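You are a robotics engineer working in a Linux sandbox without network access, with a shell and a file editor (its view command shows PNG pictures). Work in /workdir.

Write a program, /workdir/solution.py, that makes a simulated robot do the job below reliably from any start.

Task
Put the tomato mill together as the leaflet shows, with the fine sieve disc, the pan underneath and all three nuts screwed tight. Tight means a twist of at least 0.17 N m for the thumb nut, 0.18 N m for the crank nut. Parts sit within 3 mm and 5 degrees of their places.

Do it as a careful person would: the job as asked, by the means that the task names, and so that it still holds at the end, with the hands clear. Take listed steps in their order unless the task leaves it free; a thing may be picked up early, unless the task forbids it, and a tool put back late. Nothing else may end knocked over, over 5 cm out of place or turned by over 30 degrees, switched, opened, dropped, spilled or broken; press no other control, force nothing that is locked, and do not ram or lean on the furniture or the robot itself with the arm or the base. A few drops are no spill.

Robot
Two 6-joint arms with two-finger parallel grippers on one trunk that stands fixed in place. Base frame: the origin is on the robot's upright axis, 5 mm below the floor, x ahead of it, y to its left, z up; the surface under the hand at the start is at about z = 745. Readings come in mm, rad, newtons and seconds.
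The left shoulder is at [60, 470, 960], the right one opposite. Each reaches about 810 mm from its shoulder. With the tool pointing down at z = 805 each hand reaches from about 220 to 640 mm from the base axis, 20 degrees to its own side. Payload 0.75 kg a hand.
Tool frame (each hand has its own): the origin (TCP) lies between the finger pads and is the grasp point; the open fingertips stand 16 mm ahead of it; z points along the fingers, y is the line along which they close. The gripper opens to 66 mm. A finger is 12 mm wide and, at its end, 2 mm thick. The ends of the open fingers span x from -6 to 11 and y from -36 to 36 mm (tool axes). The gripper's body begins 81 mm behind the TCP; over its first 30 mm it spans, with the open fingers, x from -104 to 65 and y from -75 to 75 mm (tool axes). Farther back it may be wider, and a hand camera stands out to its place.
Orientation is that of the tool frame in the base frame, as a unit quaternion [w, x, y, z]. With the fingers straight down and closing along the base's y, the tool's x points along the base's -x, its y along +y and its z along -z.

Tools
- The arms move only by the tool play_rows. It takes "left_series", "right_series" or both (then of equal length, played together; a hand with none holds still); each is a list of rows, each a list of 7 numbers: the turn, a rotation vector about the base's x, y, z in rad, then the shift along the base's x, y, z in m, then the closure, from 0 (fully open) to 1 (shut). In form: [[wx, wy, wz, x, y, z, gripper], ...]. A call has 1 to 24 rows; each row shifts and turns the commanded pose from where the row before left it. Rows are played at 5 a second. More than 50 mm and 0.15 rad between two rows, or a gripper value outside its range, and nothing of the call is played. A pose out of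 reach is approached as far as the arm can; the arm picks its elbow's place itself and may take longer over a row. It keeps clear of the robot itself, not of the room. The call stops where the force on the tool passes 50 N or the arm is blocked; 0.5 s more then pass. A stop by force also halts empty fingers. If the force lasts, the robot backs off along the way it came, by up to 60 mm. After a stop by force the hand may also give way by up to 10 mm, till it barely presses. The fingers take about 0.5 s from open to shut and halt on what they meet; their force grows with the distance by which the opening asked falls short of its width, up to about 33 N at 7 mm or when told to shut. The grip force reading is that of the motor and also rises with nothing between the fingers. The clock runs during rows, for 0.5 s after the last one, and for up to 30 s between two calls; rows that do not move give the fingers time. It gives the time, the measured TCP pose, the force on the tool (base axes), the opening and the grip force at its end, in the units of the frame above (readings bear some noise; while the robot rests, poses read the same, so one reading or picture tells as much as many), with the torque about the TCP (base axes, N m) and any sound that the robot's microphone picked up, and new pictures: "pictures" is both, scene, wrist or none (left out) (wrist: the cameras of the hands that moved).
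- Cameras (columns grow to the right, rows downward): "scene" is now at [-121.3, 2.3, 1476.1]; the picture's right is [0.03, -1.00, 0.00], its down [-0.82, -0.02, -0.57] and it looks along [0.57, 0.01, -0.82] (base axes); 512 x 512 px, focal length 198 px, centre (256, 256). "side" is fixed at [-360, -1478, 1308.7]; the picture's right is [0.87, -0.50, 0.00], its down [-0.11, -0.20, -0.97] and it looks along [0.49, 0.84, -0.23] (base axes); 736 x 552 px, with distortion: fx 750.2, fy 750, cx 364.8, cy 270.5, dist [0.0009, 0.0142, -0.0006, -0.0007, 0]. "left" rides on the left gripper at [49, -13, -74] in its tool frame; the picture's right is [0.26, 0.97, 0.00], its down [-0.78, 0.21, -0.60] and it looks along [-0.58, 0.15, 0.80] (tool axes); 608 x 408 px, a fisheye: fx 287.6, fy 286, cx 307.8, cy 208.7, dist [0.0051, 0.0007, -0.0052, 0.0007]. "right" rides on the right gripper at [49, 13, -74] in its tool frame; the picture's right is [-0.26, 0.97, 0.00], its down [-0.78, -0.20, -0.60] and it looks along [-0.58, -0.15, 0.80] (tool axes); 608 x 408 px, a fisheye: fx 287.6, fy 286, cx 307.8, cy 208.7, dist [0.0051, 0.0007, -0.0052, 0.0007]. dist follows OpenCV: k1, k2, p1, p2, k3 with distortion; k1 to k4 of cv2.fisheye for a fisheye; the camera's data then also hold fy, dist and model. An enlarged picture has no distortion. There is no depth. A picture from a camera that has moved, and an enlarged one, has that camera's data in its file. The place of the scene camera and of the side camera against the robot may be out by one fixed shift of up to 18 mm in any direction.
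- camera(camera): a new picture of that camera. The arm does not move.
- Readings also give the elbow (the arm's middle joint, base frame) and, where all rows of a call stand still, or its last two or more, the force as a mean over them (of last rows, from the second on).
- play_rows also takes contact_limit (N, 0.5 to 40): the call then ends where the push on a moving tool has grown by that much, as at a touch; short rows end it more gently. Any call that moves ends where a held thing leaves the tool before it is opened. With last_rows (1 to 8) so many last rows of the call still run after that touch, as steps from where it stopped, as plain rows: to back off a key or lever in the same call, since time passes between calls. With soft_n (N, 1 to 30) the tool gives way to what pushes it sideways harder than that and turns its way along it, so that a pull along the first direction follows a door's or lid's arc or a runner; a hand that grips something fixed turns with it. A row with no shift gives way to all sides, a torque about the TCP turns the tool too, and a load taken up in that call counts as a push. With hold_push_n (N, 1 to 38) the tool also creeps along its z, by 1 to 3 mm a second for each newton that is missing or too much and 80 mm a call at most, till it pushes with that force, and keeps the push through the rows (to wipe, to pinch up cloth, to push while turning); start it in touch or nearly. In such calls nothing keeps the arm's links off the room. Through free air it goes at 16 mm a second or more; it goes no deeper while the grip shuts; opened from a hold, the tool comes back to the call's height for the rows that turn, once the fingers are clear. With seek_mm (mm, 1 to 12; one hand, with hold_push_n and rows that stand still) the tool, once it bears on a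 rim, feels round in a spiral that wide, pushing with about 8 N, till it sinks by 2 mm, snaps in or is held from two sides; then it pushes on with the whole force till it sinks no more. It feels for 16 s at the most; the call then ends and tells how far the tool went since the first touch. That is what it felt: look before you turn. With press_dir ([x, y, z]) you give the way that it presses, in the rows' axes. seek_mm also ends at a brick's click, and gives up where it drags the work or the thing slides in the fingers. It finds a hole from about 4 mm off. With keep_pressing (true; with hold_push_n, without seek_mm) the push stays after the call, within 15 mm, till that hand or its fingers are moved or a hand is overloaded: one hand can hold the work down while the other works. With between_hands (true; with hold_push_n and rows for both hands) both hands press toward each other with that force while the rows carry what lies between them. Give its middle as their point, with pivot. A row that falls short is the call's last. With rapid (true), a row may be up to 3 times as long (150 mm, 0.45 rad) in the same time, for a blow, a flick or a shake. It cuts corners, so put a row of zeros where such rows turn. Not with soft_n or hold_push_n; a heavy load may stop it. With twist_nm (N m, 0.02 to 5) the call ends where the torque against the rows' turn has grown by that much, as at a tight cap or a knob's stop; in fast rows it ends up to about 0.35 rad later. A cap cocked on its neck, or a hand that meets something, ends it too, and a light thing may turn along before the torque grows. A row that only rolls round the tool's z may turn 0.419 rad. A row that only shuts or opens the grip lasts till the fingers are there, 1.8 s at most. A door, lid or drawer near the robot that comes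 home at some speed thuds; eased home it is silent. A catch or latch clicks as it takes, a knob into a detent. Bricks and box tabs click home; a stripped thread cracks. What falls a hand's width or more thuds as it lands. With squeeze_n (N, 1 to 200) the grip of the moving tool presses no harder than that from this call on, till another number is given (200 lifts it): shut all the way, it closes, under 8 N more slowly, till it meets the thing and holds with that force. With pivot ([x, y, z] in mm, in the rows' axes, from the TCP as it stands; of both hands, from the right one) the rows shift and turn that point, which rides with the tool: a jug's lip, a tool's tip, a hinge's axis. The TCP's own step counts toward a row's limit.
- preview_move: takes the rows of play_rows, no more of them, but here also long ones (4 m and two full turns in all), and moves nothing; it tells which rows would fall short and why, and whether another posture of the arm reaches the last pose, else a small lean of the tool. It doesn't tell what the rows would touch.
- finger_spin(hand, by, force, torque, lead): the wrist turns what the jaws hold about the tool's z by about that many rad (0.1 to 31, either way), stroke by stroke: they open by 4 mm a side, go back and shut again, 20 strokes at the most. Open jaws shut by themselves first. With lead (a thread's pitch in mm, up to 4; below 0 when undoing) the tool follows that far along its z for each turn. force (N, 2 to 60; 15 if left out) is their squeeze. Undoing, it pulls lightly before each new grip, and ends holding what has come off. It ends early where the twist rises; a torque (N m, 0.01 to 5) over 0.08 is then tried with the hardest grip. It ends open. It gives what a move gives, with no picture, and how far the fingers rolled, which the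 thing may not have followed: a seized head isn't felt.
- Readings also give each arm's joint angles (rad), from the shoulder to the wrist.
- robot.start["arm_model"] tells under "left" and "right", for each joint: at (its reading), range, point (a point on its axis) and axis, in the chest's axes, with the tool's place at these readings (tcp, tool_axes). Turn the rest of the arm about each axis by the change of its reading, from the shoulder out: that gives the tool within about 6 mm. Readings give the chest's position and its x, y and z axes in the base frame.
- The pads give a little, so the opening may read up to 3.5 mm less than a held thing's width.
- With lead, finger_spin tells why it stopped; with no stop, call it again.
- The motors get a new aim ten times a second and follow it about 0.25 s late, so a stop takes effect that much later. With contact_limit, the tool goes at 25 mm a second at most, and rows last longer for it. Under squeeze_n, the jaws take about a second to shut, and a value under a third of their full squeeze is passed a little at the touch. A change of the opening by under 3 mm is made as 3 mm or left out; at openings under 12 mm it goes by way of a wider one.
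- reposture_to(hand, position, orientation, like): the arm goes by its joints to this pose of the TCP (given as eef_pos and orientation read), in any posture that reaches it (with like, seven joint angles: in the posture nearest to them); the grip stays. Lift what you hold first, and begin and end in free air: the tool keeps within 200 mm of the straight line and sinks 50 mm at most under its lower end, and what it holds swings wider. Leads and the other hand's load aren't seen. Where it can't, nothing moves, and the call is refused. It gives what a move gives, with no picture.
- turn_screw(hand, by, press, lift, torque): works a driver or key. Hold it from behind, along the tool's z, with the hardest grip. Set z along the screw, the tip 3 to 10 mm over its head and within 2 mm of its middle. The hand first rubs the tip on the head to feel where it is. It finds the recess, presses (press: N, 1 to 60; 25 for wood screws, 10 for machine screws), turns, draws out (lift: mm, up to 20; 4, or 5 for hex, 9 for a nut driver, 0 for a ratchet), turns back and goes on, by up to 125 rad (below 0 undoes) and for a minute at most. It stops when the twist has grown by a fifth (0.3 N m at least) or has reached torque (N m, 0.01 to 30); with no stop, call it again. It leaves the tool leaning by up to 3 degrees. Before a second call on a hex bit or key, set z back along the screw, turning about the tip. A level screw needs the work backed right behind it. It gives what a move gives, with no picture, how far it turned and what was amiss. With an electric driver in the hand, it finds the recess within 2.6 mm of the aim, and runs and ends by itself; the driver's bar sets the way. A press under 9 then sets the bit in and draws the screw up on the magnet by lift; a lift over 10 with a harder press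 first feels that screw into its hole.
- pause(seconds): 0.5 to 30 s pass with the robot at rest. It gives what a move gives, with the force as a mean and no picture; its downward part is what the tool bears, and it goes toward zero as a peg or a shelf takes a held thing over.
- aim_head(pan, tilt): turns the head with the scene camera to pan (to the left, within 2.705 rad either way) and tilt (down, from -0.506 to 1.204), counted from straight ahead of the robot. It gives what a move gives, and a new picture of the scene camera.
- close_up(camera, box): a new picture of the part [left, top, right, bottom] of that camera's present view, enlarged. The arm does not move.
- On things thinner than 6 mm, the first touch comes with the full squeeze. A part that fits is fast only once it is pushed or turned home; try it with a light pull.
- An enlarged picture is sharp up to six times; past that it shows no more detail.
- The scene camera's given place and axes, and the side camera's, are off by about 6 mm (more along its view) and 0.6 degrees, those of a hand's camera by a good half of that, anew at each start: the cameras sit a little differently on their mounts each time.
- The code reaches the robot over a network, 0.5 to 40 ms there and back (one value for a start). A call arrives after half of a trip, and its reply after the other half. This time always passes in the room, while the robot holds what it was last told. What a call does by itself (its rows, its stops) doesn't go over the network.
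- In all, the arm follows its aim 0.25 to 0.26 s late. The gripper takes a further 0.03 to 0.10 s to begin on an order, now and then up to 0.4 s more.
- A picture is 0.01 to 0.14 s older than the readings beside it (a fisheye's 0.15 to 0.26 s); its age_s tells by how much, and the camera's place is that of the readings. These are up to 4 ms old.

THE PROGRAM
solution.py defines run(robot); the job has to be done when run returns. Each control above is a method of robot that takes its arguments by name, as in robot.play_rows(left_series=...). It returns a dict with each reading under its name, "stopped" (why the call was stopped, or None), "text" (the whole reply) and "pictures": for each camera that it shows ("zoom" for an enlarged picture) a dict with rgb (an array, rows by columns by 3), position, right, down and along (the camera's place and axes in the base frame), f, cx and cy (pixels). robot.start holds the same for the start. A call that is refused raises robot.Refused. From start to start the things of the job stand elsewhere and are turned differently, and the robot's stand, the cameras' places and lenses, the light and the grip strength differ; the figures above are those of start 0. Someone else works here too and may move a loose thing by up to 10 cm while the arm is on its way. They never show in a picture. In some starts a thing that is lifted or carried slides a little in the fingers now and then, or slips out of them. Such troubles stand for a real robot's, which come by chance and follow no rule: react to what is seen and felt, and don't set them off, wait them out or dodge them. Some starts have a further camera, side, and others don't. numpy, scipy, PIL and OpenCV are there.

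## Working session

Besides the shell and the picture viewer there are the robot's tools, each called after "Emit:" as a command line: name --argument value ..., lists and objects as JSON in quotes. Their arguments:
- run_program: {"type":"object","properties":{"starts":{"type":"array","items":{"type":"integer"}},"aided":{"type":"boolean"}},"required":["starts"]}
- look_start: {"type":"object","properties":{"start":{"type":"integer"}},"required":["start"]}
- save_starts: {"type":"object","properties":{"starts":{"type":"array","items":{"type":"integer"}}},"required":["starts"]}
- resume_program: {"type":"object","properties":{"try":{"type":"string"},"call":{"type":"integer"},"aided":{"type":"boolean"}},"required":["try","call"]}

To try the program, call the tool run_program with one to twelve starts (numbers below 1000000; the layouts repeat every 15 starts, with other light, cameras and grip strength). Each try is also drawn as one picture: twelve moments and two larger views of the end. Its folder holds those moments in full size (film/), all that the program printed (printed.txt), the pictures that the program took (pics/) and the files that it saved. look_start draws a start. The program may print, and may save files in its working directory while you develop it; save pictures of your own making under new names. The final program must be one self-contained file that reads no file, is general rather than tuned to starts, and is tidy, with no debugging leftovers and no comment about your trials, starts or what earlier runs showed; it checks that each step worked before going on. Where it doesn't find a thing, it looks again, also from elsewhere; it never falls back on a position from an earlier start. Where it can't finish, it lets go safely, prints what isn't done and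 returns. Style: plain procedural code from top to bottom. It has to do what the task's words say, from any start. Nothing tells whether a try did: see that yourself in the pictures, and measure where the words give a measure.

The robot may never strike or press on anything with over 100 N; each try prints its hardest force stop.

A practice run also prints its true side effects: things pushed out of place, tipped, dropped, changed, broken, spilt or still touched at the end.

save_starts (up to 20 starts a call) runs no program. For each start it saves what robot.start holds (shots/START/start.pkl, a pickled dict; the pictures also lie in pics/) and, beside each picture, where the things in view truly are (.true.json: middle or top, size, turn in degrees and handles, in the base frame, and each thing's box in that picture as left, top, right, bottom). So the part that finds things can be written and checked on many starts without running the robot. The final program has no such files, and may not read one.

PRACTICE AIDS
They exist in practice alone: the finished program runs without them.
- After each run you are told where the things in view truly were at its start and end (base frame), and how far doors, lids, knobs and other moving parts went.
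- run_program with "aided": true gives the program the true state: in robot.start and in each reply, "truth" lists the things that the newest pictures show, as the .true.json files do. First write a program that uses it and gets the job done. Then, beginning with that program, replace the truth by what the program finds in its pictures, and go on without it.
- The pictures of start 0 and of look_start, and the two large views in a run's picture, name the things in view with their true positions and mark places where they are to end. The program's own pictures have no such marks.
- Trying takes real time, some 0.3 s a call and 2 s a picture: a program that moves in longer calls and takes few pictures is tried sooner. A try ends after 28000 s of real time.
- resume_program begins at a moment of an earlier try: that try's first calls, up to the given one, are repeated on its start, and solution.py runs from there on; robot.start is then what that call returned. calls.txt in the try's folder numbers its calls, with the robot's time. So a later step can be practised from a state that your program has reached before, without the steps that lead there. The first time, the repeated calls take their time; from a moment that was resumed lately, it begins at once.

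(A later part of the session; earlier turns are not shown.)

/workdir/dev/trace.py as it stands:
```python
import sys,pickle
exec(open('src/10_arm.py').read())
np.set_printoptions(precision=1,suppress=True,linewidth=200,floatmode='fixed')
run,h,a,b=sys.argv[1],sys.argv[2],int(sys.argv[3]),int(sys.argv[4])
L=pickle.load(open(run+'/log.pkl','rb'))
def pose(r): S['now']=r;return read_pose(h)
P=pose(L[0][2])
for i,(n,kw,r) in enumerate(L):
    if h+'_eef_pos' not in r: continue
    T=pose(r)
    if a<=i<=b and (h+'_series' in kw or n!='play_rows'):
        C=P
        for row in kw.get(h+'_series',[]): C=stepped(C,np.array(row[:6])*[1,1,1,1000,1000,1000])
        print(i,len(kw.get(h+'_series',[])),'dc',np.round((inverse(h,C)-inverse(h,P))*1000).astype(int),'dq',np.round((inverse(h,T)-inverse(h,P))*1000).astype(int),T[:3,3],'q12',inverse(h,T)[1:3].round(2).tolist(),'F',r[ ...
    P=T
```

```bash
cd /workdir && cat src/70_steps.py src/80_run.py src/50_find.py
```

```text
# ---------------------------------------------------------------- the steps

SAG = ry(-3.5)


def check_seat(cameras, name, seat, within=3.):
    """Looks whether the part that was let go sits in its place; if not, it counts as loose where it is.
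    The crank sags until its nut is on."""
    T = seat() @ rz(yaw_of(inv(seat()) @ S['let go'][0][1]))
    expected = T @ SAG if name == 'crank' else T
    T = see(cameras, name, expected, LYING, 12 if name == 'pan' else 4, 4)
    miss = between(T, seat())
    print('  FITTED', name, ps(inv(S['mill']) @ T), miss[3:].round(1))  # DEV
    if norm(miss[3:]) > within or tilt_of(inv(expected) @ T) > 4 or (name == 'pan' and abs(miss[2]) > 0.05):
        S['loose'][name] = [T]
        raise Trouble('the %s does not sit in its place' % name)
    S['fitted'][name], S['let go'] = inv(S['mill']) @ T, []


def bring(hand, T):
    """Carries the held part to a pose over the mill, and looks at both."""
    travel(hand, eased(hand, holding_at(hand, T)), 215 + (tool(hand) - tool(hand) @ S['held'][hand])[2, 3])
    play(hand, [], rest=1)
    if hand == 'right':
        see_mill_from_both_sides()
    see_held(hand)
    if hand == 'left':
        see_mill(hand, angle=0)


def fit_pan(hand='left'):
    """The pan would pivot in a grip on its handle. So it is carried by its wall, and then slid in by the handle."""
    def seat():
        return on_mill(9.6)

    def nose_up(x, angle=9.5):
        return S['mill'] @ shift(x - 48, 0, 0) @ ry(-angle) @ shift(48, 0, 0)

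    T = find(hand, 'pan')
    x, y, _ = (inv(S['mill']) @ T)[:3, 3]
    if not (-170 < x < 30 and abs(y) < 25 and abs(yaw_of(inv(S['mill']) @ T)) < 15):
        pick_up(hand, 'pan', T, wall_grip(155, 51.3, 36, 7, 90), 2.5)
        T = S['mill'] @ shift(-145, 0, 0)
        travel(hand, holding_at(hand, raised(T, 14)), 130, 25)
        lower(hand, T)
        let_go(hand)
        move(hand, tool(hand) @ shift(0, 0, -50), speed=15)
    grip = grip_on('pan', 0, 45 if 'bar' in S['fitted'] else 15)
    approach(hand, T @ grip)
    S['let go'] = [('pan', T)]
    see_mill(hand, 6, 2)
    grasp(hand, 'pan', T, grip, GRIPS['pan'][1])
    S['width'][hand] = np.inf
    if (inv(S['mill']) @ T)[0, 3] < -100:
        move(hand, holding_at(hand, nose_up(-135)), speed=4)
        settle(hand, holding_at(hand, nose_up(-135)), 2, 1.5, 2)
        view = look_at(hand, 'pan', nose_up(-135), 10)
        score, tipped = scan([view], SHAPES['pan'], [nose_up(-135, angle) for angle in range(15)], 5, 1)
        print('  tipped', view['id'], round(score, 2), ps(inv(S['mill']) @ tipped), gap(hand))  # DEV
        truth('catch pan')  # DEV
        if tilt_of(tipped) < 5.5:
            S['loose']['pan'] = [nose_up(-135, 0)]
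            raise Trouble("the pan's nose did not come up")
        move(hand, holding_at(hand, nose_up(-75)), speed=8)
        move(hand, *[holding_at(hand, seat() @ shift(x, 0, 2)) for x in (-40, -8)], speed=6)
    S['loose']['pan'] = [seat()]
    move(hand, holding_at(hand, raised(seat(), 2)), speed=3)
    settle(hand, holding_at(hand, raised(seat(), 1)), height=2, point=S['held'][hand][:3, 3])
    let_go(hand, 60)
    move(hand, tool(hand) @ shift(40, 0, -50), speed=12, rest=1)
    truth('pan', 'frame')  # DEV
    see_mill(hand)
    check_seat([hand], 'pan', seat, 1.8)


def fit_part(name, hand, seat, free):
    """Lowers a part onto its seat, from a height at which it is free of all that guides it."""
    def turned_seat(height=0):
        return raised(facing(hand, name, seat(), inv(S['held'][hand])), height)

    if hand == 'right':
        watch()
    take(hand, name, seat(), free)
    bring(hand, turned_seat(free + (18 if hand == 'right' else 65)))
    if name == 'crank':
        rotor = see(HANDS, 'rotor', S['mill'] @ S['fitted']['rotor'], [0.5, 0.5, 5, 1, 1, 0.3], 1, 20)
        S['fitted']['rotor'] = inv(S['mill']) @ rotor
    S['loose'][name] = [turned_seat()]
    insert(hand, turned_seat, free, 4)
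    let_go(hand, 50)
    move(hand, raised(tool(hand), 45), speed=12, rest=1)
    if hand == 'left':
        park(hand)
        see_mill('scene')
        watch()
        hover(on_mill(120))
    else:
        see_mill_from_both_sides()
    check_seat(HANDS, name, seat, 4 if name in ('spring', 'crank') else 3)


def over(T, hand='right'):
    """The upright tool round a nut or hub, rolled as it is now."""
    return tool_pose(T[:3, 3] + 19 * UP, heading_of(tool(hand)))


def hover(T, hand='right'):
    jaws(hand, 50)
    pose = tool_pose(T[:3, 3] + 55 * UP, bearing(T[:3, 3] - SHOULDER[hand]))
    travel(hand, eased(hand, pose), 0 if norm((pose - tool(hand))[:2, 3]) < 20 else OVER_ALL)
    play(hand, [], rest=1)
    see_mill_from_both_sides()


def turn_crank(hand='right'):
    """Turns the crank by its hub till the knob is almost at the front, where the left hand can take it."""
    watch()
    for _ in range(4):
        hover(on_part('crank', 0))
        views = [look(camera, on_part('crank', 15)[:3, 3], 70) for camera in HANDS]
        poses = [T @ SAG for T in turned(on_part('crank', 0), range(0, 360, 2))]
        T = best_fit(views, 'crank', [scan(views, SHAPES['crank'], poses, 2, 1)[1], poses[0]], LYING, 0.45)[1]
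        S['fitted']['crank'] = inv(S['mill']) @ T
        angle = wrap(yaw_of(S['fitted']['crank']) + 14)
        if abs(angle) < 6:
            return
        move(hand, over(raised(T, 38)), speed=10)
        roll(hand, -np.radians(angle) / 2)
        jaws(hand, 36)
        move(hand, over(raised(T, 3)), speed=8)
        settle(hand, over(raised(T, 3)))
        jaws(hand, 0, 20)
        S['fitted']['crank'] = S['fitted']['crank'] @ rz(-angle)
        roll(hand, joints(hand)[5] + np.radians(angle), 0.15, twist_nm=0.25)
        let_go(hand)
    raise Trouble('the crank does not turn to the front')


def hold_back(name, hand='left'):
    """Keeps the work from turning along with a nut: holds the crank's knob, or presses on the mill's rim."""
    grip = S['mill'] @ tool_pose(np.array([-63, 0, 177 if name == 'crank nut' else 168]) * S['scale'], 0, 78, 180)
    move(hand, raised(grip @ shift(0, 0, -120), 35), straight=False)
    move(hand, grip @ shift(0, 0, -50), grip, speed=12)
    settle(hand, grip, 1.5, 2, 2)
    if name != 'crank nut':
        move(hand, raised(grip, -35), speed=4, touching=True)
        print('  pressed', ps(inv(S['mill']) @ tool(hand)), S['now']['left_ft_force'])  # DEV
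    elif abs(jaws(hand, 0, 15) - 20 * S['scale']) > 4:
        raise Trouble("the fingers did not get round the crank's knob")


def start_nut(name, tip, hand='right'):
    """Sets a nut on the tip of its thread and gives its pose there."""
    take(hand, name, tip())
    grip = inv(S['held'][hand])
    bring(hand, raised(facing(hand, name, tip(), grip), 35))
    top = facing(hand, name, see(HANDS, 'tip', tip(), [0.01, 0.01, 0.01, 2, 2, 1], 2), grip)
    insert(hand, lambda: raised(top, -4.8), 14, 2.8)
    T = tool(hand) @ S['held'][hand]
    let_go(hand, 42)
    return shift(T[:3, 3])


def nut_on(name, tip):
    """The pose of the nut on a thread, or None if the thread is bare."""
    hover(tip())
    views = [look_at(camera, name, raised(tip(), -8), 15) for camera in HANDS]
    T = scan(views, SHAPES[name], [raised(tip(), -depth) for depth in range(3, 14)], 3, 0.75, in_the_way(name))[1]
    found, T = fit(views, SHAPES[name], T, [0.1, 0.1, 0.1, 3, 3, 1], in_the_way(name))
    print('  nut on', round(found, 2), ps(inv(S['mill']) @ T))  # DEV
    return T if found > 0.55 else None


def grip_nut(name, T, hand='right'):
    """Rolls the open hand back round a nut and grips it lightly. Sightings from opposite sides give its middle."""
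    let_go(hand, 42)
    middles = []
    for angle in (np.pi - 2.75, -2.75):
        roll(hand, angle)
        views = [look_at(camera, name, T, 12) for camera in (hand, 'left')]
        T = best_fit(views, name, [scanned(views[:1], name, T, 10), T], [0.1, 0.1, 0.1, 3, 3, 1], 0.5)[1]
        middles.append(T[:3, 3])
    T = shift(np.mean(middles, 0))
    settle(hand, over(T), 0.5, 1.5, point=(0, 0, 10), tries=5)
    jaws(hand, 0, 14)
    return T


def tighten(hand='right'):
    """Twists with the hardest grip, till the wrist reads ample torque or the fingers have slid round the nut.
    Gives the torque that was kept up."""
    jaws(hand, 0)
    start, torques = joints(hand)[5], [0, 0]
    while joints(hand)[5] < start + 0.5 and min(torques[-2:]) < 0.3 and torques[-1] < 0.37 and len(torques) < 45:
        play(hand, [joints(hand) + S['lag'][hand] + [0, 0, 0, 0, 0, 0.012 if torques[-1] > 0.15 else 0.02]])
        torques.append(S['now'][hand + '_wrist_torque'][2])
    print('  TIGHTEN', torques[2:], round(joints(hand)[5] - start, 3), gap(hand))  # DEV
    print('TIGHT', sorted(torques)[-3:], round(joints(hand)[5] - start, 2))  # DEV
    return max(sorted(torques)[-2], torques[-1] - 0.07)


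def fit_nut(name, tip, seat, hand='right'):
    """Starts a nut on its thread, screws it down stroke by stroke and tightens it."""
    watch()
    T = nut_on(name, tip) if S['attempt'] and hand not in S['held'] else None
    if T is None:
        T = start_nut(name, tip)
    move(hand, over(T), speed=8)
    save_state('set%d' % S['done'])  # DEV
    hold_back(name)
    resisted, left, wanted = False, np.inf, 0.28
    for _ in range(20):
        T = grip_nut(name, T)
        before, left = left, (T - seat())[2, 3]
        resisted = resisted or left > before - 0.3
        print('  left', round(left, 1), gap(hand), gap('left'))  # DEV
        if resisted and left < 1.5:
            torque = tighten()
            if torque >= wanted:
                break
            if torque > 0.17:
                wanted = max(wanted - 0.03, 0.22)
                continue
        firm = resisted and left >= 1.5
        if resisted:
            jaws(hand, 0, 200 if firm else 14)
        nudge(hand, -inv(jacobian(hand, (0, 0, 0)))[:, 5] * [0, 1, 1, 0, 0, 0])
        resisted = not roll(hand, 2.8, 0.3 if left > 2.2 else 0.12, twist_nm=0.16 if firm else 0.08)
        T = raised(T, 0 if resisted else -0.9)
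    else:
        raise Trouble('the %s does not come tight' % name)
    let_go(hand, 50)
    move(hand, eased(hand, raised(tool(hand), 40)), speed=12)
    let_go('left', 66)
    move('left', raised(tool('left'), 10), raised(tool('left') @ shift(0, 0, -90), 10), speed=15, rest=1)
    see_mill_from_both_sides()
    S['let go'] = [(name, seat())]
    check_seat(HANDS, name, seat)


def crank_seat():
    """On the rotor's square, in the quarter turn that suits the right arm."""
    seat = on_part('rotor', 79)
    return seat @ rz(90 * round(wrap(45 - yaw_of(seat)) / 90))


STEPS = (
    ('mill within reach', fetch_mill),
    ('pan', fit_pan),
    ('fine sieve disc', lambda: fit_part('disc', 'left', lambda: on_mill(75.3), 14)),
    ('rotor', lambda: fit_part('rotor', 'right', lambda: on_part('disc', 3.6), 26)),
    ('spring', lambda: fit_part('spring', 'right', lambda: on_part('rotor', 75, -41), 78)),
    ('cross bar', lambda: fit_part('bar', 'right', lambda: on_mill(145.7), 42)),
    ('first thumb nut', lambda: fit_nut('thumb nut', lambda: on_mill(164.4, -STUD), lambda: on_mill(153.2, -STUD))),
    ('second thumb nut', lambda: fit_nut('thumb nut', lambda: on_mill(164.4, STUD), lambda: on_mill(153.2, STUD))),
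    ('crank', lambda: fit_part('crank', 'right', crank_seat, 31)),
    ('knob to the front', turn_crank),
    ('crank nut', lambda: fit_nut('crank nut', lambda: on_part('crank', 6, 15.5), lambda: on_part('crank', 6, 5.5))),
)


def persist(step):
    """Tries a step several times, drawing back and looking afresh after each failure."""
    for S['attempt'] in range(10):
        try:
            if S['attempt']:
                if S['attempt'] % 2 == 0:
                    clear_away()
                park('right')
                park('left')
                find_mill()
            fetch_mill()
            return step()
        except Trouble as trouble:
            print('Trying again, as %s.' % trouble)
            save_state('trouble%d_%d' % (S['done'], S['attempt']))  # DEV
            if S['attempt'] >= globals().get('PATIENCE', 9): break  # DEV
    raise Trouble('a step failed again and again')


def run(robot):
    S.update(scale=1.02, missed=0, stops=0, done=0, loose={}, tried={}, fitted={}, held={}, holding={}, width={})
    S.update({'taken from': {}, 'let go': []})
    try:
        if 'BLOB' in globals(): load_state(robot)  # DEV
        else:  # DEV
            take_stock(calibrate(robot))
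        for _, step in STEPS[S['done']:globals().get('LAST')]:
            save_state(str(S['done']))  # DEV
            persist(step)
            S['done'] += 1
    except Trouble as trouble:
        print('Giving up, as %s. Not done: %s.' % (trouble, ', '.join(name for name, _ in STEPS[S['done']:])))
    for _ in range(3):
        try:
            return clear_away()
        except Trouble as trouble:
            print('While clearing away, %s.' % trouble)
# ---------------------------------------------------------------- finding things

# How high over the table each thing is laid out, how fine the search for it is, and the least score that counts.
BOARD = 9.6
SEARCH = {'frame': (0, 5, 0.2), 'pan': (BOARD, 4, 0.58), 'disc': (BOARD, 3, 0.5), 'rotor': (13.6, 3, 0.48),
          'spring': (BOARD, 2, 0.42), 'bar': (19, 3, 0.7), 'thumb nut': (BOARD, 2, 0.65),
          'crank': (BOARD, 2.5, 0.55), 'crank nut': (BOARD, 2, 0.65)}

# How a part that has fallen may lie, other than upright: its tilt, and its turn about its own axis.
FALLEN = {'pan': [(7, spin) for spin in range(0, 360, 90)], 'disc': [(14, 0)], 'bar': [(20, 0), (8, 90)],
          'rotor': [(tilt, spin) for tilt in (16, 25, 34, 118) for spin in range(0, 360, 45)], 'spring': [(90, 0)],
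          'thumb nut': [(90, 0)], 'crank': [(90, 90), (90, -90)], 'crank nut': [(90, 0)]}


def is_coarse(view, T):
    """Whether a sieve disc has large holes: then its pattern outlasts a blur."""
    spots = np.dstack(np.meshgrid(np.arange(-45, 45, 0.5), np.arange(-45, 45, 0.5), [2.]))
    tones = np.log(sample(view['rgb'], project(view, apply(sized(T), spots))).mean(2) + 10)
    pattern = cv2.GaussianBlur(tones, (0, 0), 3) - cv2.GaussianBlur(tones, (0, 0), 6)
    return np.median(abs(pattern[abs(norm(spots) - 29) < 11])) > 0.05


def standing(name, yaws):
    """The poses in which a thing is laid out, over the table's level."""
    return turned(shift(0, 0, SEARCH[name][0] * S['scale']), [0] if name in ROUND else yaws)


def resting(name, attitude):
    """A thing in some attitude, set on the level with its middle over the origin."""
    return shift(*-middle_of(name, attitude)[:2], -corners(name, attitude)[:, 2].min()) @ attitude


def above_table(name, T):
    return raised(T, max(S['table'] - corners(name, T)[:, 2].min(), 0))


def fallen(name):
    return [raised(resting(name, rz(direction) @ ry(tilt) @ rz(spin)), BOARD / 2)
            for tilt, spin in FALLEN[name] for direction in range(0, 360, 15)]


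def search(view, name, attitudes, near=(MIDDLE,), radius=650):
    """Looks for a thing within a radius round some points; gives its likely poses, with scores."""
    step = SEARCH[name][1]
    reach = step * round(min(24 * step, norm(view['place'][:3, 3] - near[-1]) / 10, 72) / step)
    places = [shift(x, y, S['table']) for x in np.arange(190 + reach, 800, 2 * reach)
              for y in np.arange(-600, 660, 2 * reach) if norm(np.array(near)[:, :2] - [x, y]).min() < radius + reach]
    seen = sightings(view, name, attitudes, places, reach, step)
    print('  search', name, [(round(float(score), 2), T[:2, 3].astype(int).tolist(), int(tilt_of(T))) for score, T in seen[:3]])  # DEV
    return [(score, T) for score, T in seen if not (name == 'disc' and is_coarse(view, T))]


def likeliest(name, seen, count, share=1.):
    return [T for score, T in seen[:count] if score > share * SEARCH[name][2]]


def lookouts(hand):
    """Pictures of the table: first the scene camera's, then a hand camera's from several places."""
    park(hand)
    yield survey()
    for x, y in ((470, 280), (440, 120), (280, 260), (500, 440)):
        jaws(hand, 66)
        travel(hand, tool_pose([x, y * SIDE[hand], S['table'] + OVER_ALL], -25 * SIDE[hand], -8), OVER_ALL)
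        play(hand, [], rest=2)
        yield snap(hand, [104, 4, 504, 404])


def inspect(hand, name, T, view):
    """Looks closely, from two sides, at what seems to be a part. Gives what fit gives.
    A nut that is upside down shows most edges of an upright one too, so in doubt it counts as upside down."""
    middle, views = middle_of(name, T), []
    pose = raised(eased(hand, tool_pose(middle + 30 * UP, bearing(middle - SHOULDER[hand]))), -30)
    distance = next((way for way in range(100, 240, 20)
                     if all(clear(hand, P, 76) for P in turned(pose @ shift(0, 0, 25 - way), range(-50, 51, 25)))), 240)
    for angle in (50, -50):
        approach(hand, pose @ rz(angle), distance)
        views.append(look_at(hand, name, T, 25))
    guesses = [hone([view] + views, name, T, 15, 14)[1]]
    guesses += [guesses[0] @ shift(0, 0, 16.5) @ rx(180)] * ('nut' in name)
    fits = [best_fit(views, name, [guess, hone(views, name, guess, 6, 6)[1]], [4, 4, 4, 3, 3, 3]) for guess in guesses]
    found, T = max(fits, key=lambda fitted: fitted[0] + tilt_of(fitted[1]) / 2200)
    print('  inspect', name, [v['id'] for v in views], round(found, 2), round(looks_amiss(views[0], name, T), 2), ps(T), round(tilt_of(T)))  # DEV
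    return found - looks_amiss(views[0], name, T), T


def look_for(hand, name):
    """Searches for a part, upright or fallen: first round the places where it has been, then on the whole side."""
    whole_side, inspected = [np.array([480, 250 * SIDE[hand], S['table']])], []
    for view in lookouts(hand):
        for near, radius in ((S['tried'].get(name, whole_side), 110), (whole_side, 330)):
            for attitudes in (standing(name, range(0, 360, 10)), fallen(name)):
                for T in likeliest(name, search(view, name, attitudes, near, radius), 3, 0.9):
                    new = all(norm((T - other).ravel()) > 3 for other in inspected)
                    if new and norm(T[:3, 3] - SHOULDER[hand]) < 790 and norm((T - S['mill'])[:2, 3]) > 70:
                        inspected.append(T)
                        found, T = inspect(hand, name, T, view)
                        if found > 0.55:
                            return above_table(name, T)
    raise Trouble('the %s is not to be seen' % name)


def find(hand, name):
    """Where a loose part was seen last; once that place was tried, where and how it lies now."""
    T = S['loose'][name].pop(0) if S['loose'].get(name) else look_for(hand, name)
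    S['tried'].setdefault(name, []).append(T[:3, 3])
    return T


def take_stock(views):
    """Finds the mill, the size of things by it, and the parts."""
    for view in lookouts('right'):
        for T in likeliest('frame', search(view, 'frame', standing('frame', range(-32, 33, 8))), 2):
            S['scale'] = 1.02
            for pictures, reach in (([view], 5), ([view], 3), ([view] + views, 2), ([view] + views, 1)):
                found, T = fit(pictures, SHAPES['frame'], T, [0.01, 0.01, 3, 5, 5, 2], reach=reach, growth=0.05)
            print('  mill', round(found, 2), ps(T), S['scale'])  # DEV
            if found < 0.45:
                continue
            S['mill'], S['table'] = T, T[2, 3]
            for name in ('pan', 'disc', 'bar'):
                S['loose'][name] = likeliest(name, search(view, name, standing(name, range(-16, 17, 8))), 1)
            for bar in S['loose']['bar']:
                for name in ('rotor', 'spring', 'thumb nut', 'crank', 'crank nut'):
                    seen = search(view, name, standing(name, range(-16, 17, 8)), [bar[:3, 3]], 160)
                    S['loose'][name] = likeliest(name, seen, 1 + (name == 'thumb nut'))
            return
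    raise Trouble('the mill is not to be seen')
```

```bash
cd /workdir && cat runs/037_start31/out.txt | cut -c1-200; cat runs/037_start31/printed.txt | tail -30 | cut -c1-250; ls runs/037_start31
```

```text
51   calib 116 [-0.335 -0.087] 745.1780640579155
57   search frame [(0.69, [609, 83], 0), (0.22, [550, -391], 0), (0.22, [576, -393], 0)]
57   mill 0.74 [609.9 83.3 745.9 yaw 6.2 tilt 0.0 -0.0] 1.0088291067748714
57   search pan [(0.8, [606, 436], 0), (0.41, [523, 207], 0), (0.4, [559, 211], 0)]
57   search disc [(0.76, [489, 279], 0), (0.59, [638, 289], 0), (0.36, [629, -133], 0)]
57   search bar [(0.92, [515, -180], 0), (0.49, [703, 285], 0), (0.48, [620, -406], 0)]
57   search rotor [(0.71, [620, -137], 0), (0.31, [518, -68], 0), (0.29, [549, -69], 0)]
57   search spring [(0.61, [635, -274], 0), (0.38, [563, -227], 0), (0.37, [599, -227], 0)]
57   search thumb nut [(0.92, [454, -169], 0), (0.92, [460, -102], 0), (0.37, [686, -166], 0)]
57   search crank [(0.71, [616, -233], 0), (0.45, [607, -314], 0), (0.44, [646, -300], 0)]
57   search crank nut [(0.84, [447, -241], 0), (0.47, [577, -233], 0), (0.47, [611, -232], 0)]
63   see frame [32] 0.79 0.79 [609.7 82.9 746.1 yaw 6.1 tilt 0.0 -0.1]
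83   search frame [(0.83, [326, 86], 0), (0.19, [256, 242], 0), (0.19, [282, 216], 0)]
83   see frame [33] 0.29 [324.6 81.3 745.9 yaw 15.8 tilt -0.0 0.0]
83   see frame [33] 0.84 [326.9 86.1 745.9 yaw 24.3 tilt -0.0 -0.0]
84   see frame [39] 0.83 0.83 [327.1 86.1 746.0 yaw 24.3 tilt -0.1 -0.1]
90   see frame [40] 0.75 0.75 [326.6 86.3 746.1 yaw 24.2 tilt -0.1 -0.1]
96   see frame [41] 0.28 [333.5 -23.4 745.9 yaw -1.1 tilt -0.0 0.0]
99   see frame [42] 0.82 [288.8 1.9 745.9 yaw -64.8 tilt -0.0 -0.0]
100 Trying again, as the right arm stopped: stopped in row 16 (right hand): the held thing left the tool; the commanded pose is now the measured one.
111   search frame [(0.71, [286, 1], 0), (0.18, [325, 3], 0), (0.18, [308, 25], 0)]
111   see frame [43] 0.79 [286.7 1.6 745.9 yaw -64.3 tilt -0.0 -0.0]
111   see frame [43] 0.79 [286.7 1.6 745.9 yaw -64.3 tilt -0.0 -0.0]
112   see frame [49] 0.79 0.79 [286.7 1.6 746.0 yaw -64.3 tilt -0.0 -0.1]
118   see frame [50] 0.74 0.74 [287.1 1.3 746.0 yaw -64.1 tilt -0.0 -0.1]
138   search frame [(0.82, [314, -42], 0), (0.19, [282, 98], 0), (0.17, [279, -187], 0)]
138   see frame [51] 0.82 [314.6 -42.3 745.9 yaw -96.5 tilt -0.1 -0.0]
138   see frame [51] 0.85 [314.8 -42.3 745.9 yaw -96.5 tilt -0.1 -0.0]
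139   see frame [57] 0.81 0.82 [314.8 -42.3 745.8 yaw -96.5 tilt -0.1 -0.0]
145   see frame [58] 0.77 0.77 [314.7 -42.9 745.9 yaw -96.2 tilt -0.1 -0.0]
162   search frame [(0.82, [313, -41], 0), (0.2, [282, 97], 0), (0.17, [454, -363], 0)]
162   see frame [59] 0.79 [312.9 -41.7 745.9 yaw -95.8 tilt -0.0 -0.0]
162   see frame [59] 0.85 [313.3 -41.8 745.9 yaw -95.8 tilt -0.1 -0.0]
163   see frame [65] 0.82 0.81 [313.4 -41.7 745.9 yaw -95.8 tilt -0.1 -0.0]
169   see frame [66] 0.78 0.78 [313.1 -42.3 745.9 yaw -95.5 tilt -0.1 -0.0]
186   search frame [(0.82, [313, -43], 0), (0.22, [282, 80], 0), (0.18, [280, -154], 0)]
186   see frame [67] 0.82 [313.1 -43.5 745.9 yaw -96.5 tilt -0.1 -0.0]
186   see frame [67] 0.84 [313.2 -43.5 745.9 yaw -96.5 tilt -0.1 -0.0]
186   see frame [67] 0.27 [276.5 76.1 745.9 yaw 5.5 tilt 0.0 -0.0]
187   see frame [73] 0.81 0.81 [313.3 -43.5 745.9 yaw -96.5 tilt -0.1 -0.0]
193   see frame [74] 0.79 0.79 [312.9 -44.1 745.9 yaw -96.3 tilt -0.1 -0.0]
212   search frame [(0.79, [311, -42], 0), (0.22, [282, 80], 0), (0.17, [280, -189], 0)]
212   see frame [75] 0.78 [311.3 -42.8 745.9 yaw -95.8 tilt -0.0 -0.0]
212   see frame [75] 0.79 [311.6 -42.8 745.9 yaw -95.8 tilt -0.0 -0.0]
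212   see frame [75] 0.26 [276.0 76.0 745.9 yaw 5.3 tilt -0.0 0.0]
213   see frame [81] 0.80 0.80 [311.9 -42.9 745.9 yaw -95.8 tilt -0.1 -0.0]
219   see frame [82] 0.78 0.78 [312.0 -43.4 745.9 yaw -95.6 tilt -0.1 -0.0]
236   search frame [(0.8, [310, -41], 0), (0.2, [281, 81], 0), (0.17, [279, -190], 0)]
236   see frame [83] 0.80 [310.4 -41.9 745.9 yaw -94.9 tilt -0.0 -0.0]
236   see frame [83] 0.79 [310.4 -41.9 745.9 yaw -94.9 tilt -0.0 -0.0]
237   see frame [89] 0.81 0.81 [310.7 -41.9 745.9 yaw -94.8 tilt -0.1 -0.0]
237 Trying again, as the mill could not be brought within reach.
243   search frame [(0.79, [310, -41], 0), (0.21, [282, 79], 0), (0.18, [280, -155], 0)]
243   see frame [90] 0.86 [310.8 -41.9 745.9 yaw -94.8 tilt -0.2 -0.0]
243   see frame [90] 0.78 [310.1 -41.8 745.9 yaw -94.8 tilt -0.0 -0.0]
243   see frame [90] 0.23 [263.5 76.3 745.9 yaw 7.4 tilt 0.0 0.0]
244   see frame [96] 0.84 0.84 [310.9 -41.8 745.9 yaw -94.8 tilt -0.2 -0.0]
250   see frame [97] 0.76 0.76 [310.9 -42.1 745.9 yaw -94.6 tilt -0.2 -0.0]
267   search frame [(0.79, [310, -43], 0), (0.22, [282, 79], 0), (0.17, [279, -191], 0)]
267   see frame [98] 0.81 [310.2 -43.9 745.9 yaw -95.9 tilt -0.0 -0.0]
267   see frame [98] 0.79 [310.0 -43.9 745.9 yaw -95.9 tilt -0.0 -0.0]
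267   see frame [98] 0.21 [275.8 75.6 745.9 yaw 5.0 tilt -0.0 0.0]
268   see frame [104] 0.79 0.79 [310.4 -43.9 745.9 yaw -95.9 tilt -0.1 -0.0]
274   see frame [105] 0.77 0.77 [310.2 -44.2 745.9 yaw -95.7 tilt -0.1 -0.0]
291   search frame [(0.79, [308, -43], 0), (0.21, [282, 79], 0), (0.17, [280, -191], 0)]
291   see frame [106] 0.78 [308.9 -43.2 745.9 yaw -95.2 tilt -0.0 -0.0]
291   see frame [106] 0.79 [308.9 -43.2 745.9 yaw -95.2 tilt -0.0 -0.0]
291   see frame [106] 0.25 [275.9 79.9 745.9 yaw 2.7 tilt 0.0 0.0]
292   see frame [112] 0.78 0.80 [309.1 -43.2 745.9 yaw -95.2 tilt -0.1 -0.0]
298   see frame [113] 0.77 0.77 [309.0 -43.8 745.9 yaw -95.0 tilt -0.1 -0.0]
315   search frame [(0.8, [308, -43], 0), (0.19, [281, 79], 0), (0.18, [279, -191], 0)]
315   see frame [114] 0.80 [308.4 -43.8 745.9 yaw -95.4 tilt -0.0 -0.0]
315   see frame [114] 0.80 [308.7 -43.8 745.9 yaw -95.5 tilt -0.1 -0.0]
316   see frame [120] 0.79 0.80 [308.9 -43.8 745.9 yaw -95.5 tilt -0.1 -0.0]
322   see frame [121] 0.77 0.77 [308.6 -44.3 745.9 yaw -95.2 tilt -0.1 -0.0]
343   search frame [(0.8, [308, -43], 0), (0.2, [282, 79], 0), (0.17, [279, -192], 0)]
343   see frame [122] 0.81 [308.3 -43.6 745.9 yaw -95.2 tilt -0.0 -0.0]
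343   see frame [122] 0.80 [308.3 -43.6 745.9 yaw -95.2 tilt -0.0 -0.0]
344   see frame [128] 0.79 0.78 [308.4 -43.5 745.9 yaw -95.2 tilt -0.1 -0.0]
350   see frame [129] 0.79 0.79 [308.2 -44.1 745.9 yaw -95.0 tilt -0.1 -0.0]
367   search frame [(0.8, [307, -42], 0), (0.19, [281, 79], 0), (0.19, [344, -45], 0)]
367   see frame [130] 0.80 [307.2 -42.9 745.9 yaw -94.6 tilt -0.0 -0.0]
367   see frame [130] 0.81 [307.2 -42.9 745.9 yaw -94.6 tilt -0.0 -0.0]
368   see frame [136] 0.80 0.80 [307.5 -42.9 745.9 yaw -94.6 tilt -0.1 -0.0]
368 Trying again, as the mill could not be brought within reach.
374   search frame [(0.8, [307, -42], 0), (0.21, [282, 78], 0), (0.18, [279, -191], 0)]
374   see frame [137] 0.83 [307.7 -42.9 745.9 yaw -94.6 tilt -0.1 -0.0]
374   see frame [137] 0.81 [307.2 -42.9 745.9 yaw -94.6 tilt -0.0 -0.0]
374   see frame [137] 0.24 [275.8 78.9 745.9 yaw 2.2 tilt 0.0 0.0]
375   see frame [143] 0.81 0.81 [307.7 -42.9 745.9 yaw -94.6 tilt -0.2 -0.0]
381   see frame [144] 0.77 0.77 [307.6 -43.2 745.9 yaw -94.4 tilt -0.2 -0.0]
400   search frame [(0.81, [308, -44], 0), (0.22, [282, 77], 0), (0.19, [340, -56], 0)]
400   see frame [145] 0.79 [307.8 -44.6 745.9 yaw -95.6 tilt -0.0 -0.0]
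400   see frame [145] 0.80 [308.0 -44.7 745.9 yaw -95.6 tilt -0.0 -0.0]
400   see frame [145] 0.23 [262.8 73.9 745.9 yaw 6.5 tilt 0.0 0.0]
401   see frame [151] 0.79 0.79 [308.2 -44.6 745.9 yaw -95.6 tilt -0.1 -0.0]
407   see frame [152] 0.76 0.76 [307.9 -45.0 745.9 yaw -95.4 tilt -0.1 -0.0]
424   search frame [(0.78, [307, -45], 0), (0.22, [282, 77], 0), (0.19, [340, -51], 0)]
424   see frame [153] 0.79 [307.5 -45.1 745.9 yaw -95.7 tilt -0.0 -0.0]
424   see frame [153] 0.80 [307.5 -45.1 745.9 yaw -95.7 tilt -0.0 -0.0]
424   see frame [153] 0.24 [261.6 86.9 745.9 yaw 1.6 tilt 0.0 -0.0]
425   see frame [159] 0.78 0.78 [307.7 -45.1 745.9 yaw -95.7 tilt -0.1 -0.0]
431   see frame [160] 0.79 0.79 [307.5 -45.7 745.9 yaw -95.5 tilt -0.1 -0.0]
448   search frame [(0.79, [307, -44], 0), (0.22, [282, 77], 0), (0.18, [342, -50], 0)]
448   see frame [161] 0.80 [307.7 -45.0 745.9 yaw -95.5 tilt -0.0 -0.0]
448   see frame [161] 0.80 [307.7 -45.0 745.9 yaw -95.6 tilt -0.0 -0.0]
448   see frame [161] 0.23 [262.4 73.8 745.9 yaw 7.1 tilt 0.0 0.0]
449   see frame [167] 0.78 0.78 [307.9 -45.0 745.9 yaw -95.6 tilt -0.1 -0.0]
455   see frame [168] 0.78 0.78 [307.6 -45.5 745.9 yaw -95.4 tilt -0.1 -0.0]
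475   search frame [(0.79, [307, -44], 0), (0.22, [282, 77], 0), (0.2, [343, -45], 0)]
475   see frame [169] 0.79 [307.2 -44.0 745.9 yaw -94.7 tilt -0.0 -0.0]
475   see frame [169] 0.79 [307.1 -44.0 745.9 yaw -94.7 tilt -0.0 -0.0]
475   see frame [169] 0.20 [276.5 73.7 745.9 yaw 5.4 tilt -0.0 0.0]
476   see frame [175] 0.79 0.77 [307.4 -44.0 745.9 yaw -94.7 tilt -0.1 -0.0]
482   see frame [176] 0.78 0.78 [307.2 -44.7 745.9 yaw -94.5 tilt -0.1 -0.0]
499   search frame [(0.8, [306, -43], 0), (0.2, [282, 77], 0), (0.18, [280, -192], 0)]
499   see frame [177] 0.81 [306.6 -43.6 745.9 yaw -94.4 tilt -0.0 -0.0]
499   see frame [177] 0.80 [306.6 -43.6 745.9 yaw -94.4 tilt -0.0 -0.0]
499   see frame [177] 0.23 [276.1 78.8 745.9 yaw 2.5 tilt 0.0 0.0]
500   see frame [183] 0.78 0.78 [306.7 -43.6 745.9 yaw -94.4 tilt -0.1 -0.0]
500 Trying again, as the mill could not be brought within reach.
506   search frame [(0.8, [306, -43], 0), (0.19, [282, 76], 0), (0.18, [280, -192], 0)]
506   see frame [184] 0.80 [306.7 -43.6 746.0 yaw -94.4 tilt -0.1 -0.0]
506   see frame [184] 0.80 [306.6 -43.6 745.9 yaw -94.4 tilt -0.0 -0.0]
507   see frame [190] 0.78 0.78 [306.9 -43.5 746.0 yaw -94.4 tilt -0.1 -0.0]
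513   see frame [191] 0.78 0.78 [306.9 -44.0 746.0 yaw -94.1 tilt -0.1 -0.0]
532   search frame [(0.78, [307, -46], 0), (0.21, [281, 76], 0), (0.18, [280, -159], 0)]
532   see frame [192] 0.79 [307.6 -46.1 745.9 yaw -96.0 tilt -0.0 -0.0]
532   see frame [192] 0.80 [307.7 -46.1 745.9 yaw -96.0 tilt -0.0 -0.0]
532   see frame [192] 0.28 [275.8 77.5 745.9 yaw 2.2 tilt 0.0 0.0]
533   see frame [198] 0.79 0.79 [307.9 -46.1 745.9 yaw -96.0 tilt -0.1 -0.0]
539   see frame [199] 0.78 0.78 [307.9 -46.5 746.0 yaw -95.8 tilt -0.1 -0.0]
558   search frame [(0.8, [308, -46], 0), (0.2, [281, 76], 0), (0.18, [280, -159], 0)]
558   see frame [200] 0.80 [308.1 -46.7 745.9 yaw -96.4 tilt -0.0 -0.0]
558   see frame [200] 0.79 [308.1 -46.7 745.9 yaw -96.4 tilt -0.0 -0.0]
559   see frame [206] 0.78 0.78 [308.3 -46.7 745.9 yaw -96.4 tilt -0.1 -0.0]
565   see frame [207] 0.78 0.78 [308.2 -47.2 745.9 yaw -96.1 tilt -0.1 -0.0]
582   search frame [(0.79, [305, -42], 0), (0.19, [281, 77], 0), (0.19, [280, -191], 0)]
582   see frame [208] 0.79 [305.5 -42.6 745.9 yaw -93.4 tilt -0.0 -0.0]
582   see frame [208] 0.79 [305.5 -42.6 745.9 yaw -93.4 tilt -0.0 -0.0]
583   see frame [214] 0.80 0.80 [305.5 -42.6 746.0 yaw -93.4 tilt -0.0 -0.0]
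589   see frame [215] 0.78 0.78 [305.9 -43.2 746.0 yaw -93.3 tilt -0.0 -0.0]
608   search frame [(0.81, [307, -45], 0), (0.2, [282, 78], 0), (0.19, [340, -54], 0)]
608   see frame [216] 0.81 [306.8 -45.4 745.9 yaw -95.2 tilt -0.0 -0.0]
608   see frame [216] 0.81 [306.8 -45.4 745.9 yaw -95.2 tilt -0.0 -0.0]
608   see frame [216] 0.27 [276.1 77.5 745.9 yaw 2.4 tilt 0.0 0.0]
609   see frame [222] 0.79 0.79 [307.0 -45.4 745.9 yaw -95.3 tilt -0.1 -0.0]
615   see frame [223] 0.78 0.78 [307.0 -46.0 746.0 yaw -95.0 tilt -0.1 -0.0]
632   search frame [(0.8, [306, -45], 0), (0.2, [282, 78], 0), (0.18, [339, -50], 0)]
632   see frame [224] 0.80 [306.3 -45.5 745.9 yaw -95.1 tilt -0.0 -0.0]
632   see frame [224] 0.80 [306.3 -45.5 745.9 yaw -95.1 tilt -0.0 -0.0]
632   see frame [224] 0.21 [276.9 73.4 745.9 yaw 5.8 tilt 0.0 -0.0]
633   see frame [230] 0.79 0.79 [306.4 -45.4 745.9 yaw -95.2 tilt -0.1 -0.0]
633 Trying again, as the mill could not be brought within reach.
639   search frame [(0.8, [306, -45], 0), (0.18, [282, 95], 0), (0.18, [441, -319], 0)]
639   see frame [231] 0.81 [306.4 -45.4 746.0 yaw -95.1 tilt -0.1 -0.0]
639   see frame [231] 0.80 [306.3 -45.5 745.9 yaw -95.1 tilt -0.0 -0.0]
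640   see frame [237] 0.80 0.80 [306.7 -45.4 746.0 yaw -95.2 tilt -0.1 -0.0]
646   see frame [238] 0.79 0.79 [306.6 -46.1 746.0 yaw -94.9 tilt -0.1 -0.0]
663   search frame [(0.82, [307, -46], 0), (0.19, [281, 75], 0), (0.17, [342, -51], 0)]
663   see frame [239] 0.79 [306.9 -46.5 745.9 yaw -95.7 tilt -0.0 -0.0]
663   see frame [239] 0.79 [306.9 -46.5 745.9 yaw -95.7 tilt -0.0 -0.0]
664   see frame [245] 0.80 0.80 [307.1 -46.5 745.9 yaw -95.7 tilt -0.1 -0.0]
670   see frame [246] 0.77 0.77 [307.0 -47.1 745.9 yaw -95.5 tilt -0.1 -0.0]
691   search frame [(0.82, [307, -46], 0), (0.18, [339, -52], 0), (0.17, [281, 73], 0)]
691   see frame [247] 0.79 [306.8 -46.6 745.9 yaw -95.8 tilt -0.0 -0.0]
691   see frame [247] 0.79 [307.0 -46.6 745.9 yaw -95.8 tilt -0.0 -0.0]
692   see frame [253] 0.79 0.79 [307.2 -46.6 745.9 yaw -95.8 tilt -0.1 -0.0]
698   see frame [254] 0.80 0.80 [307.0 -47.1 745.9 yaw -95.6 tilt -0.1 -0.0]
715   search frame [(0.79, [306, -46], 0), (0.21, [282, 76], 0), (0.19, [590, -153], 0)]
715   see frame [255] 0.79 [306.7 -46.4 745.9 yaw -95.5 tilt -0.0 -0.0]
715   see frame [255] 0.80 [306.5 -46.4 745.9 yaw -95.5 tilt -0.0 -0.0]
715   see frame [255] 0.17 [276.6 96.1 745.9 yaw -5.8 tilt 0.0 0.0]
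716   see frame [261] 0.80 0.79 [306.6 -46.3 745.9 yaw -95.5 tilt -0.1 -0.0]
722   see frame [262] 0.76 0.76 [306.6 -46.8 746.0 yaw -95.3 tilt -0.1 -0.0]
739   search frame [(0.79, [306, -46], 0), (0.2, [282, 76], 0), (0.18, [339, -52], 0)]
739   see frame [263] 0.80 [306.7 -46.3 745.9 yaw -95.4 tilt -0.0 -0.0]
739   see frame [263] 0.80 [306.6 -46.3 745.9 yaw -95.4 tilt -0.0 -0.0]
740   see frame [269] 0.79 0.79 [306.7 -46.3 745.9 yaw -95.4 tilt -0.1 -0.0]
746   see frame [270] 0.79 0.79 [306.7 -47.0 746.0 yaw -95.2 tilt -0.1 -0.0]
766   search frame [(0.78, [306, -46], 0), (0.19, [224, 75], 0), (0.18, [281, 77], 0)]
766   see frame [271] 0.79 [306.7 -46.3 745.9 yaw -95.4 tilt -0.0 -0.0]
766   see frame [271] 0.79 [306.7 -46.3 745.9 yaw -95.4 tilt -0.0 -0.0]
767   see frame [277] 0.80 0.80 [307.0 -46.3 745.9 yaw -95.4 tilt -0.1 -0.0]
767 Trying again, as the mill could not be brought within reach.
767 Giving up, as a step failed again and again. Not done: mill within reach, pan, fine sieve disc, rotor, spring, cross bar, first thumb nut, second thumb nut, crank, knob to the front, crank nut.
767 real 1608 cpu 271
Trying again, as the right arm stopped: stopped in row 16 (right hand): the held thing left the tool; the commanded pose is now the measured one.
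Trying again, as the mill could not be brought within reach.
Trying again, as the mill could not be brought within reach.
Trying again, as the mill could not be brought within reach.
Trying again, as the mill could not be brought within reach.
Trying again, as the mill could not be brought within reach.
Giving up, as a step failed again and again. Not done: mill within reach, pan, fine sieve disc, rotor, spring, cross bar, first thumb nut, second thumb nut, crank, knob to the front, crank nut.
real 1608 cpu 271
calls.txt
film
film.png
log.pkl
out.txt
pics
printed.txt
solution.py
state_0.pkl
state_end.pkl
state_trouble0_0.pkl
state_trouble0_1.pkl
state_trouble0_2.pkl
state_trouble0_3.pkl
state_trouble0_4.pkl
state_trouble0_5.pkl
trace.txt
v_000.jpg
v_001.jpg
v_002.jpg
v_003.jpg
v_004.jpg
v_005.jpg
v_006.jpg
v_007.jpg
v_008.jpg
v_009.jpg
v_010.jpg
v_011.jpg
v_012.jpg
v_013.jpg
v_014.jpg
v_015.jpg
v_016.jpg
v_017.jpg
v_018.jpg
v_019.jpg
v_020.jpg
v_021.jpg
v_022.jpg
v_023.jpg
v_024.jpg
v_025.jpg
v_026.jpg
v_027.jpg
v_028.jpg
v_029.jpg
v_030.jpg
v_031.jpg
v_032.jpg
v_033.jpg
v_034.jpg
v_035.jpg
v_036.jpg
v_037.jpg
v_038.jpg
v_039.jpg
v_040.jpg
v_041.jpg
v_042.jpg
v_043.jpg
v_044.jpg
v_045.jpg
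v_046.jpg
v_047.jpg
v_048.jpg
v_049.jpg
v_050.jpg
v_051.jpg
v_052.jpg
v_053.jpg
v_054.jpg
v_055.jpg
v_056.jpg
v_057.jpg
v_058.jpg
v_059.jpg
v_060.jpg
v_061.jpg
v_062.jpg
v_063.jpg
v_064.jpg
v_065.jpg
v_066.jpg
v_067.jpg
v_068.jpg
v_069.jpg
v_070.jpg
v_071.jpg
v_072.jpg
v_073.jpg
v_074.jpg
v_075.jpg
v_076.jpg
v_077.jpg
v_078.jpg
v_079.jpg
v_080.jpg
v_081.jpg
v_082.jpg
v_083.jpg
v_084.jpg
v_085.jpg
v_086.jpg
v_087.jpg
v_088.jpg
v_089.jpg
v_090.jpg
v_091.jpg
v_092.jpg
v_093.jpg
v_094.jpg
v_095.jpg
v_096.jpg
v_097.jpg
v_098.jpg
v_099.jpg
v_100.jpg
v_101.jpg
v_102.jpg
v_103.jpg
v_104.jpg
v_105.jpg
v_106.jpg
v_107.jpg
v_108.jpg
v_109.jpg
v_110.jpg
v_111.jpg
v_112.jpg
v_113.jpg
v_114.jpg
v_115.jpg
v_116.jpg
v_117.jpg
v_118.jpg
v_119.jpg
v_120.jpg
v_121.jpg
v_122.jpg
v_123.jpg
v_124.jpg
v_125.jpg
v_126.jpg
v_127.jpg
v_128.jpg
v_129.jpg
v_130.jpg
v_131.jpg
v_132.jpg
v_133.jpg
v_134.jpg
v_135.jpg
v_136.jpg
v_137.jpg
v_138.jpg
v_139.jpg
v_140.jpg
v_141.jpg
v_142.jpg
v_143.jpg
v_144.jpg
v_145.jpg
v_146.jpg
v_147.jpg
v_148.jpg
v_149.jpg
v_150.jpg
v_151.jpg
v_152.jpg
v_153.jpg
v_154.jpg
v_155.jpg
v_156.jpg
v_157.jpg
v_158.jpg
v_159.jpg
v_160.jpg
v_161.jpg
v_162.jpg
v_163.jpg
v_164.jpg
v_165.jpg
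v_166.jpg
v_167.jpg
v_168.jpg
v_169.jpg
v_170.jpg
v_171.jpg
v_172.jpg
v_173.jpg
v_174.jpg
v_175.jpg
v_176.jpg
v_177.jpg
v_178.jpg
v_179.jpg
v_180.jpg
v_181.jpg
v_182.jpg
v_183.jpg
v_184.jpg
v_185.jpg
v_186.jpg
v_187.jpg
v_188.jpg
v_189.jpg
v_190.jpg
v_191.jpg
v_192.jpg
v_193.jpg
v_194.jpg
v_195.jpg
v_196.jpg
v_197.jpg
v_198.jpg
v_199.jpg
v_200.jpg
v_201.jpg
v_202.jpg
v_203.jpg
v_204.jpg
v_205.jpg
v_206.jpg
v_207.jpg
v_208.jpg
v_209.jpg
v_210.jpg
v_211.jpg
v_212.jpg
v_213.jpg
v_214.jpg
v_215.jpg
v_216.jpg
v_217.jpg
v_218.jpg
v_219.jpg
v_220.jpg
v_221.jpg
v_222.jpg
v_223.jpg
v_224.jpg
v_225.jpg
v_226.jpg
v_227.jpg
v_228.jpg
v_229.jpg
v_230.jpg
v_231.jpg
v_232.jpg
v_233.jpg
v_234.jpg
v_235.jpg
v_236.jpg
v_237.jpg
v_238.jpg
v_239.jpg
v_240.jpg
v_241.jpg
v_242.jpg
v_243.jpg
v_244.jpg
v_245.jpg
v_246.jpg
v_247.jpg
v_248.jpg
v_249.jpg
v_250.jpg
v_251.jpg
v_252.jpg
v_253.jpg
v_254.jpg
v_255.jpg
v_256.jpg
v_257.jpg
v_258.jpg
v_259.jpg
v_260.jpg
v_261.jpg
v_262.jpg
v_263.jpg
v_264.jpg
v_265.jpg
v_266.jpg
v_267.jpg
v_268.jpg
v_269.jpg
v_270.jpg
v_271.jpg
v_272.jpg
v_273.jpg
v_274.jpg
v_275.jpg
v_276.jpg
v_277.jpg
views.pkl
```

```bash
cd /workdir && python3 dev/trace.py runs/037_start31 right 145 161 | cut -c1-220; echo; python3 dev/trace.py runs/037_start31 right 92 101 | cut -c1-220
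```

```text
146 2 dc [0 0 0 0 0 0] dq [-1  2 -4  3  4  0] [402.2 -56.5 944.1] q12 [0.73, 0.84] F [-9.2, -11.7, -2.6] -0.01 49.8 
147 5 dc [   0   25  135   -2 -151   -5] dq [   0   21  127    0 -151    0] [403.0 -55.7 894.5] q12 [0.75, 0.97] F [2.3, 1.6, 3.5] 0.05 49.8 
148 2 dc [0 0 0 0 0 0] dq [ 0 -1  3 -1 -1  0] [403.0 -56.4 894.0] q12 [0.75, 0.97] F [-4.4, -5.8, 5.7] 0.04 24.8 
149 10 dc [ 55 -74  72   1 -31 -25] dq [  5 -42  67 -16 -47  16] [400.3 -60.1 896.7] q12 [0.71, 1.04] F [21.7, 16.2, -4.0] -0.49 24.9 
150 16 dc [ 40 -17  31   4 -14 -19] dq [ 25 -17   6  -4  -4 -35] [390.9 -52.0 904.0] q12 [0.69, 1.04] F [23.2, 17.0, 0.9] -0.25 24.9 
151 1 dc [-67  22 -46 -21  -4  26] dq [-3  1  5 -3 -8 15] [392.9 -53.2 902.3] q12 [0.69, 1.05] F [3.4, 4.1, -7.6] -0.17 24.9 
152 2 dc [0 0 0 0 0 0] dq [-10   1   3  -7  -4  15] [398.2 -57.5 901.2] q12 [0.69, 1.05] F [3.6, 4.0, -0.1] -0.04 37.0 
153 6 dc [-10 -51 -70  -6 100  25] dq [  4 -26 -92   3 115  -5] [396.0 -56.2 942.4] q12 [0.67, 0.96] F [3.7, 4.4, -4.4] 0.01 37.0 
154 5 dc [   0  -40 -114    0  114   -7] dq [   0  -25 -142    1  128   -5] [396.7 -55.1 998.4] q12 [0.64, 0.81] F [1.1, 2.7, -4.6] 0.04 37.0 
155 24 dc [-327 -362  428   -4  -31 -362] dq [-337 -363  395   16  -14 -373] [ 436.8 -234.7 1056.4] q12 [0.28, 1.21] F [11.0, 6.9, 4.3] -0.03 37.0 
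156 17 dc [-580 -628  731    2  -34 -641] dq [-598 -641  710   19  -11 -651] [ 303.2 -476.0 1065.7] q12 [-0.36, 1.92] F [6.7, 0.7, 3.3] -0.01 37.0 

92 10 dc [ 10 103 -29   0  -8  12] dq [  9  98 -23   3  -5  11] [364.8   3.3 894.7] q12 [0.83, 0.83] F [-5.2, -8.5, 1.3] 0.01 50.0 
93 2 dc [0 0 0 0 0 0] dq [ 1  3 -1  0  1  0] [364.4   3.2 893.0] q12 [0.83, 0.83] F [-12.3, -17.3, 0.3] -0.05 24.8 
94 24 dc [ -39 -345  576  -98 -199  -31] dq [ -24 -312  557  -85 -218   28] [341.1 -80.6 893.2] q12 [0.52, 1.39] F [11.6, 20.6, -5.5] -0.58 29.8 
95 9 dc [ -36 -115  201    0  -82  -37] dq [ -36 -119  197   -4  -68  -59] [ 331.2 -122.5  893.3] q12 [0.4, 1.58] F [12.3, 20.3, -5.8] -0.34 31.2 
97 24 dc [ 224  -26   68   21  -57 1561] dq [ 210  -44   74  -17   -3 1493] [246.6 -93.3 892.6] q12 [0.36, 1.66] F [-1.5, -10.8, 0.1] 0.39 25.9 
98 16 dc [ 113   89 -140   30   56  789] dq [ 134   98 -147    0   57  789] [204.0 -44.3 889.3] q12 [0.45, 1.51] F [-2.1, -10.0, 0.3] 0.68 26.5 
100 20 dc [-15  -8  -2  17  -1 316] dq [ 27  -6  -6  27   0 321] [188.1 -36.8 893.7] q12 [0.45, 1.5] F [-2.4, -4.1, -0.8] -0.07 0.0 stopped in row 16 (right hand): the held thing left the tool
101 1 dc [0 0 0 0 0 0] dq [0 0 0 0 0 0] [188.1 -36.8 893.7] q12 [0.45, 1.5] F [-1.3, -3.6, -0.4] -0.07 0.0 
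```

```bash
cd /workdir && grep -n "crank" runs/037_start22/out.txt | cut -c1-220 | head -60
```

```text
10:57   search crank [(0.75, [658, -123], 0), (0.47, [657, 34], 0), (0.46, [493, -1], 0)]
11:57   search crank nut [(0.87, [502, -182], 0), (0.49, [652, -123], 0), (0.43, [690, -153], 0)]
199:890   see crank [216] 0.76 0.76 0.26 [664.7 -122.2 748.5 yaw 11.0 tilt -0.0 0.0]
200:892   see crank [216, 217] 0.78 0.78 0.60 0.79 [665.8 -122.1 747.8 yaw 11.1 tilt -0.1 0.0]
201:892   see crank [217] 0.85 [666.0 -122.2 747.8 yaw 11.0 tilt -0.1 0.1]
202:894   at grip crank 40 [ 0.51  1.11  0.86  0.04  0.5  -0.06] [-0.3  0.8  2.3]
205:906   see crank [220, 221] 0.36 0.39 [-1.7 0.8 207.9 yaw 113.5 tilt 0.2 1.4]
206:906   see crank [220, 221] 0.36 0.49 0.58 [-19.9 10.7 207.9 yaw 125.3 tilt 6.4 5.2]
207:906   held crank [16.4 12.7 -0.5 yaw 11.9 tilt 2.4 -7.7] 12.0
208:906 Trying again, as the crank does not sit in the fingers as it should.
214:932   search crank [(0.53, [573, 14], 0), (0.51, [656, 32], 0), (0.51, [534, -157], 0)]
221:954   search crank [(0.53, [573, 14], 0), (0.52, [656, 32], 0), (0.51, [534, -157], 0)]
228:976   search crank [(0.53, [573, 14], 0), (0.53, [534, -157], 0), (0.51, [656, 32], 0)]
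235:998   search crank [(0.53, [573, 14], 0), (0.52, [656, 32], 0), (0.51, [534, -157], 0)]
242:1020   search crank [(0.54, [573, 14], 0), (0.52, [534, -157], 0), (0.51, [655, 32], 0)]
244:1020 Giving up, as a step failed again and again. Not done: crank, knob to the front, crank nut.
```

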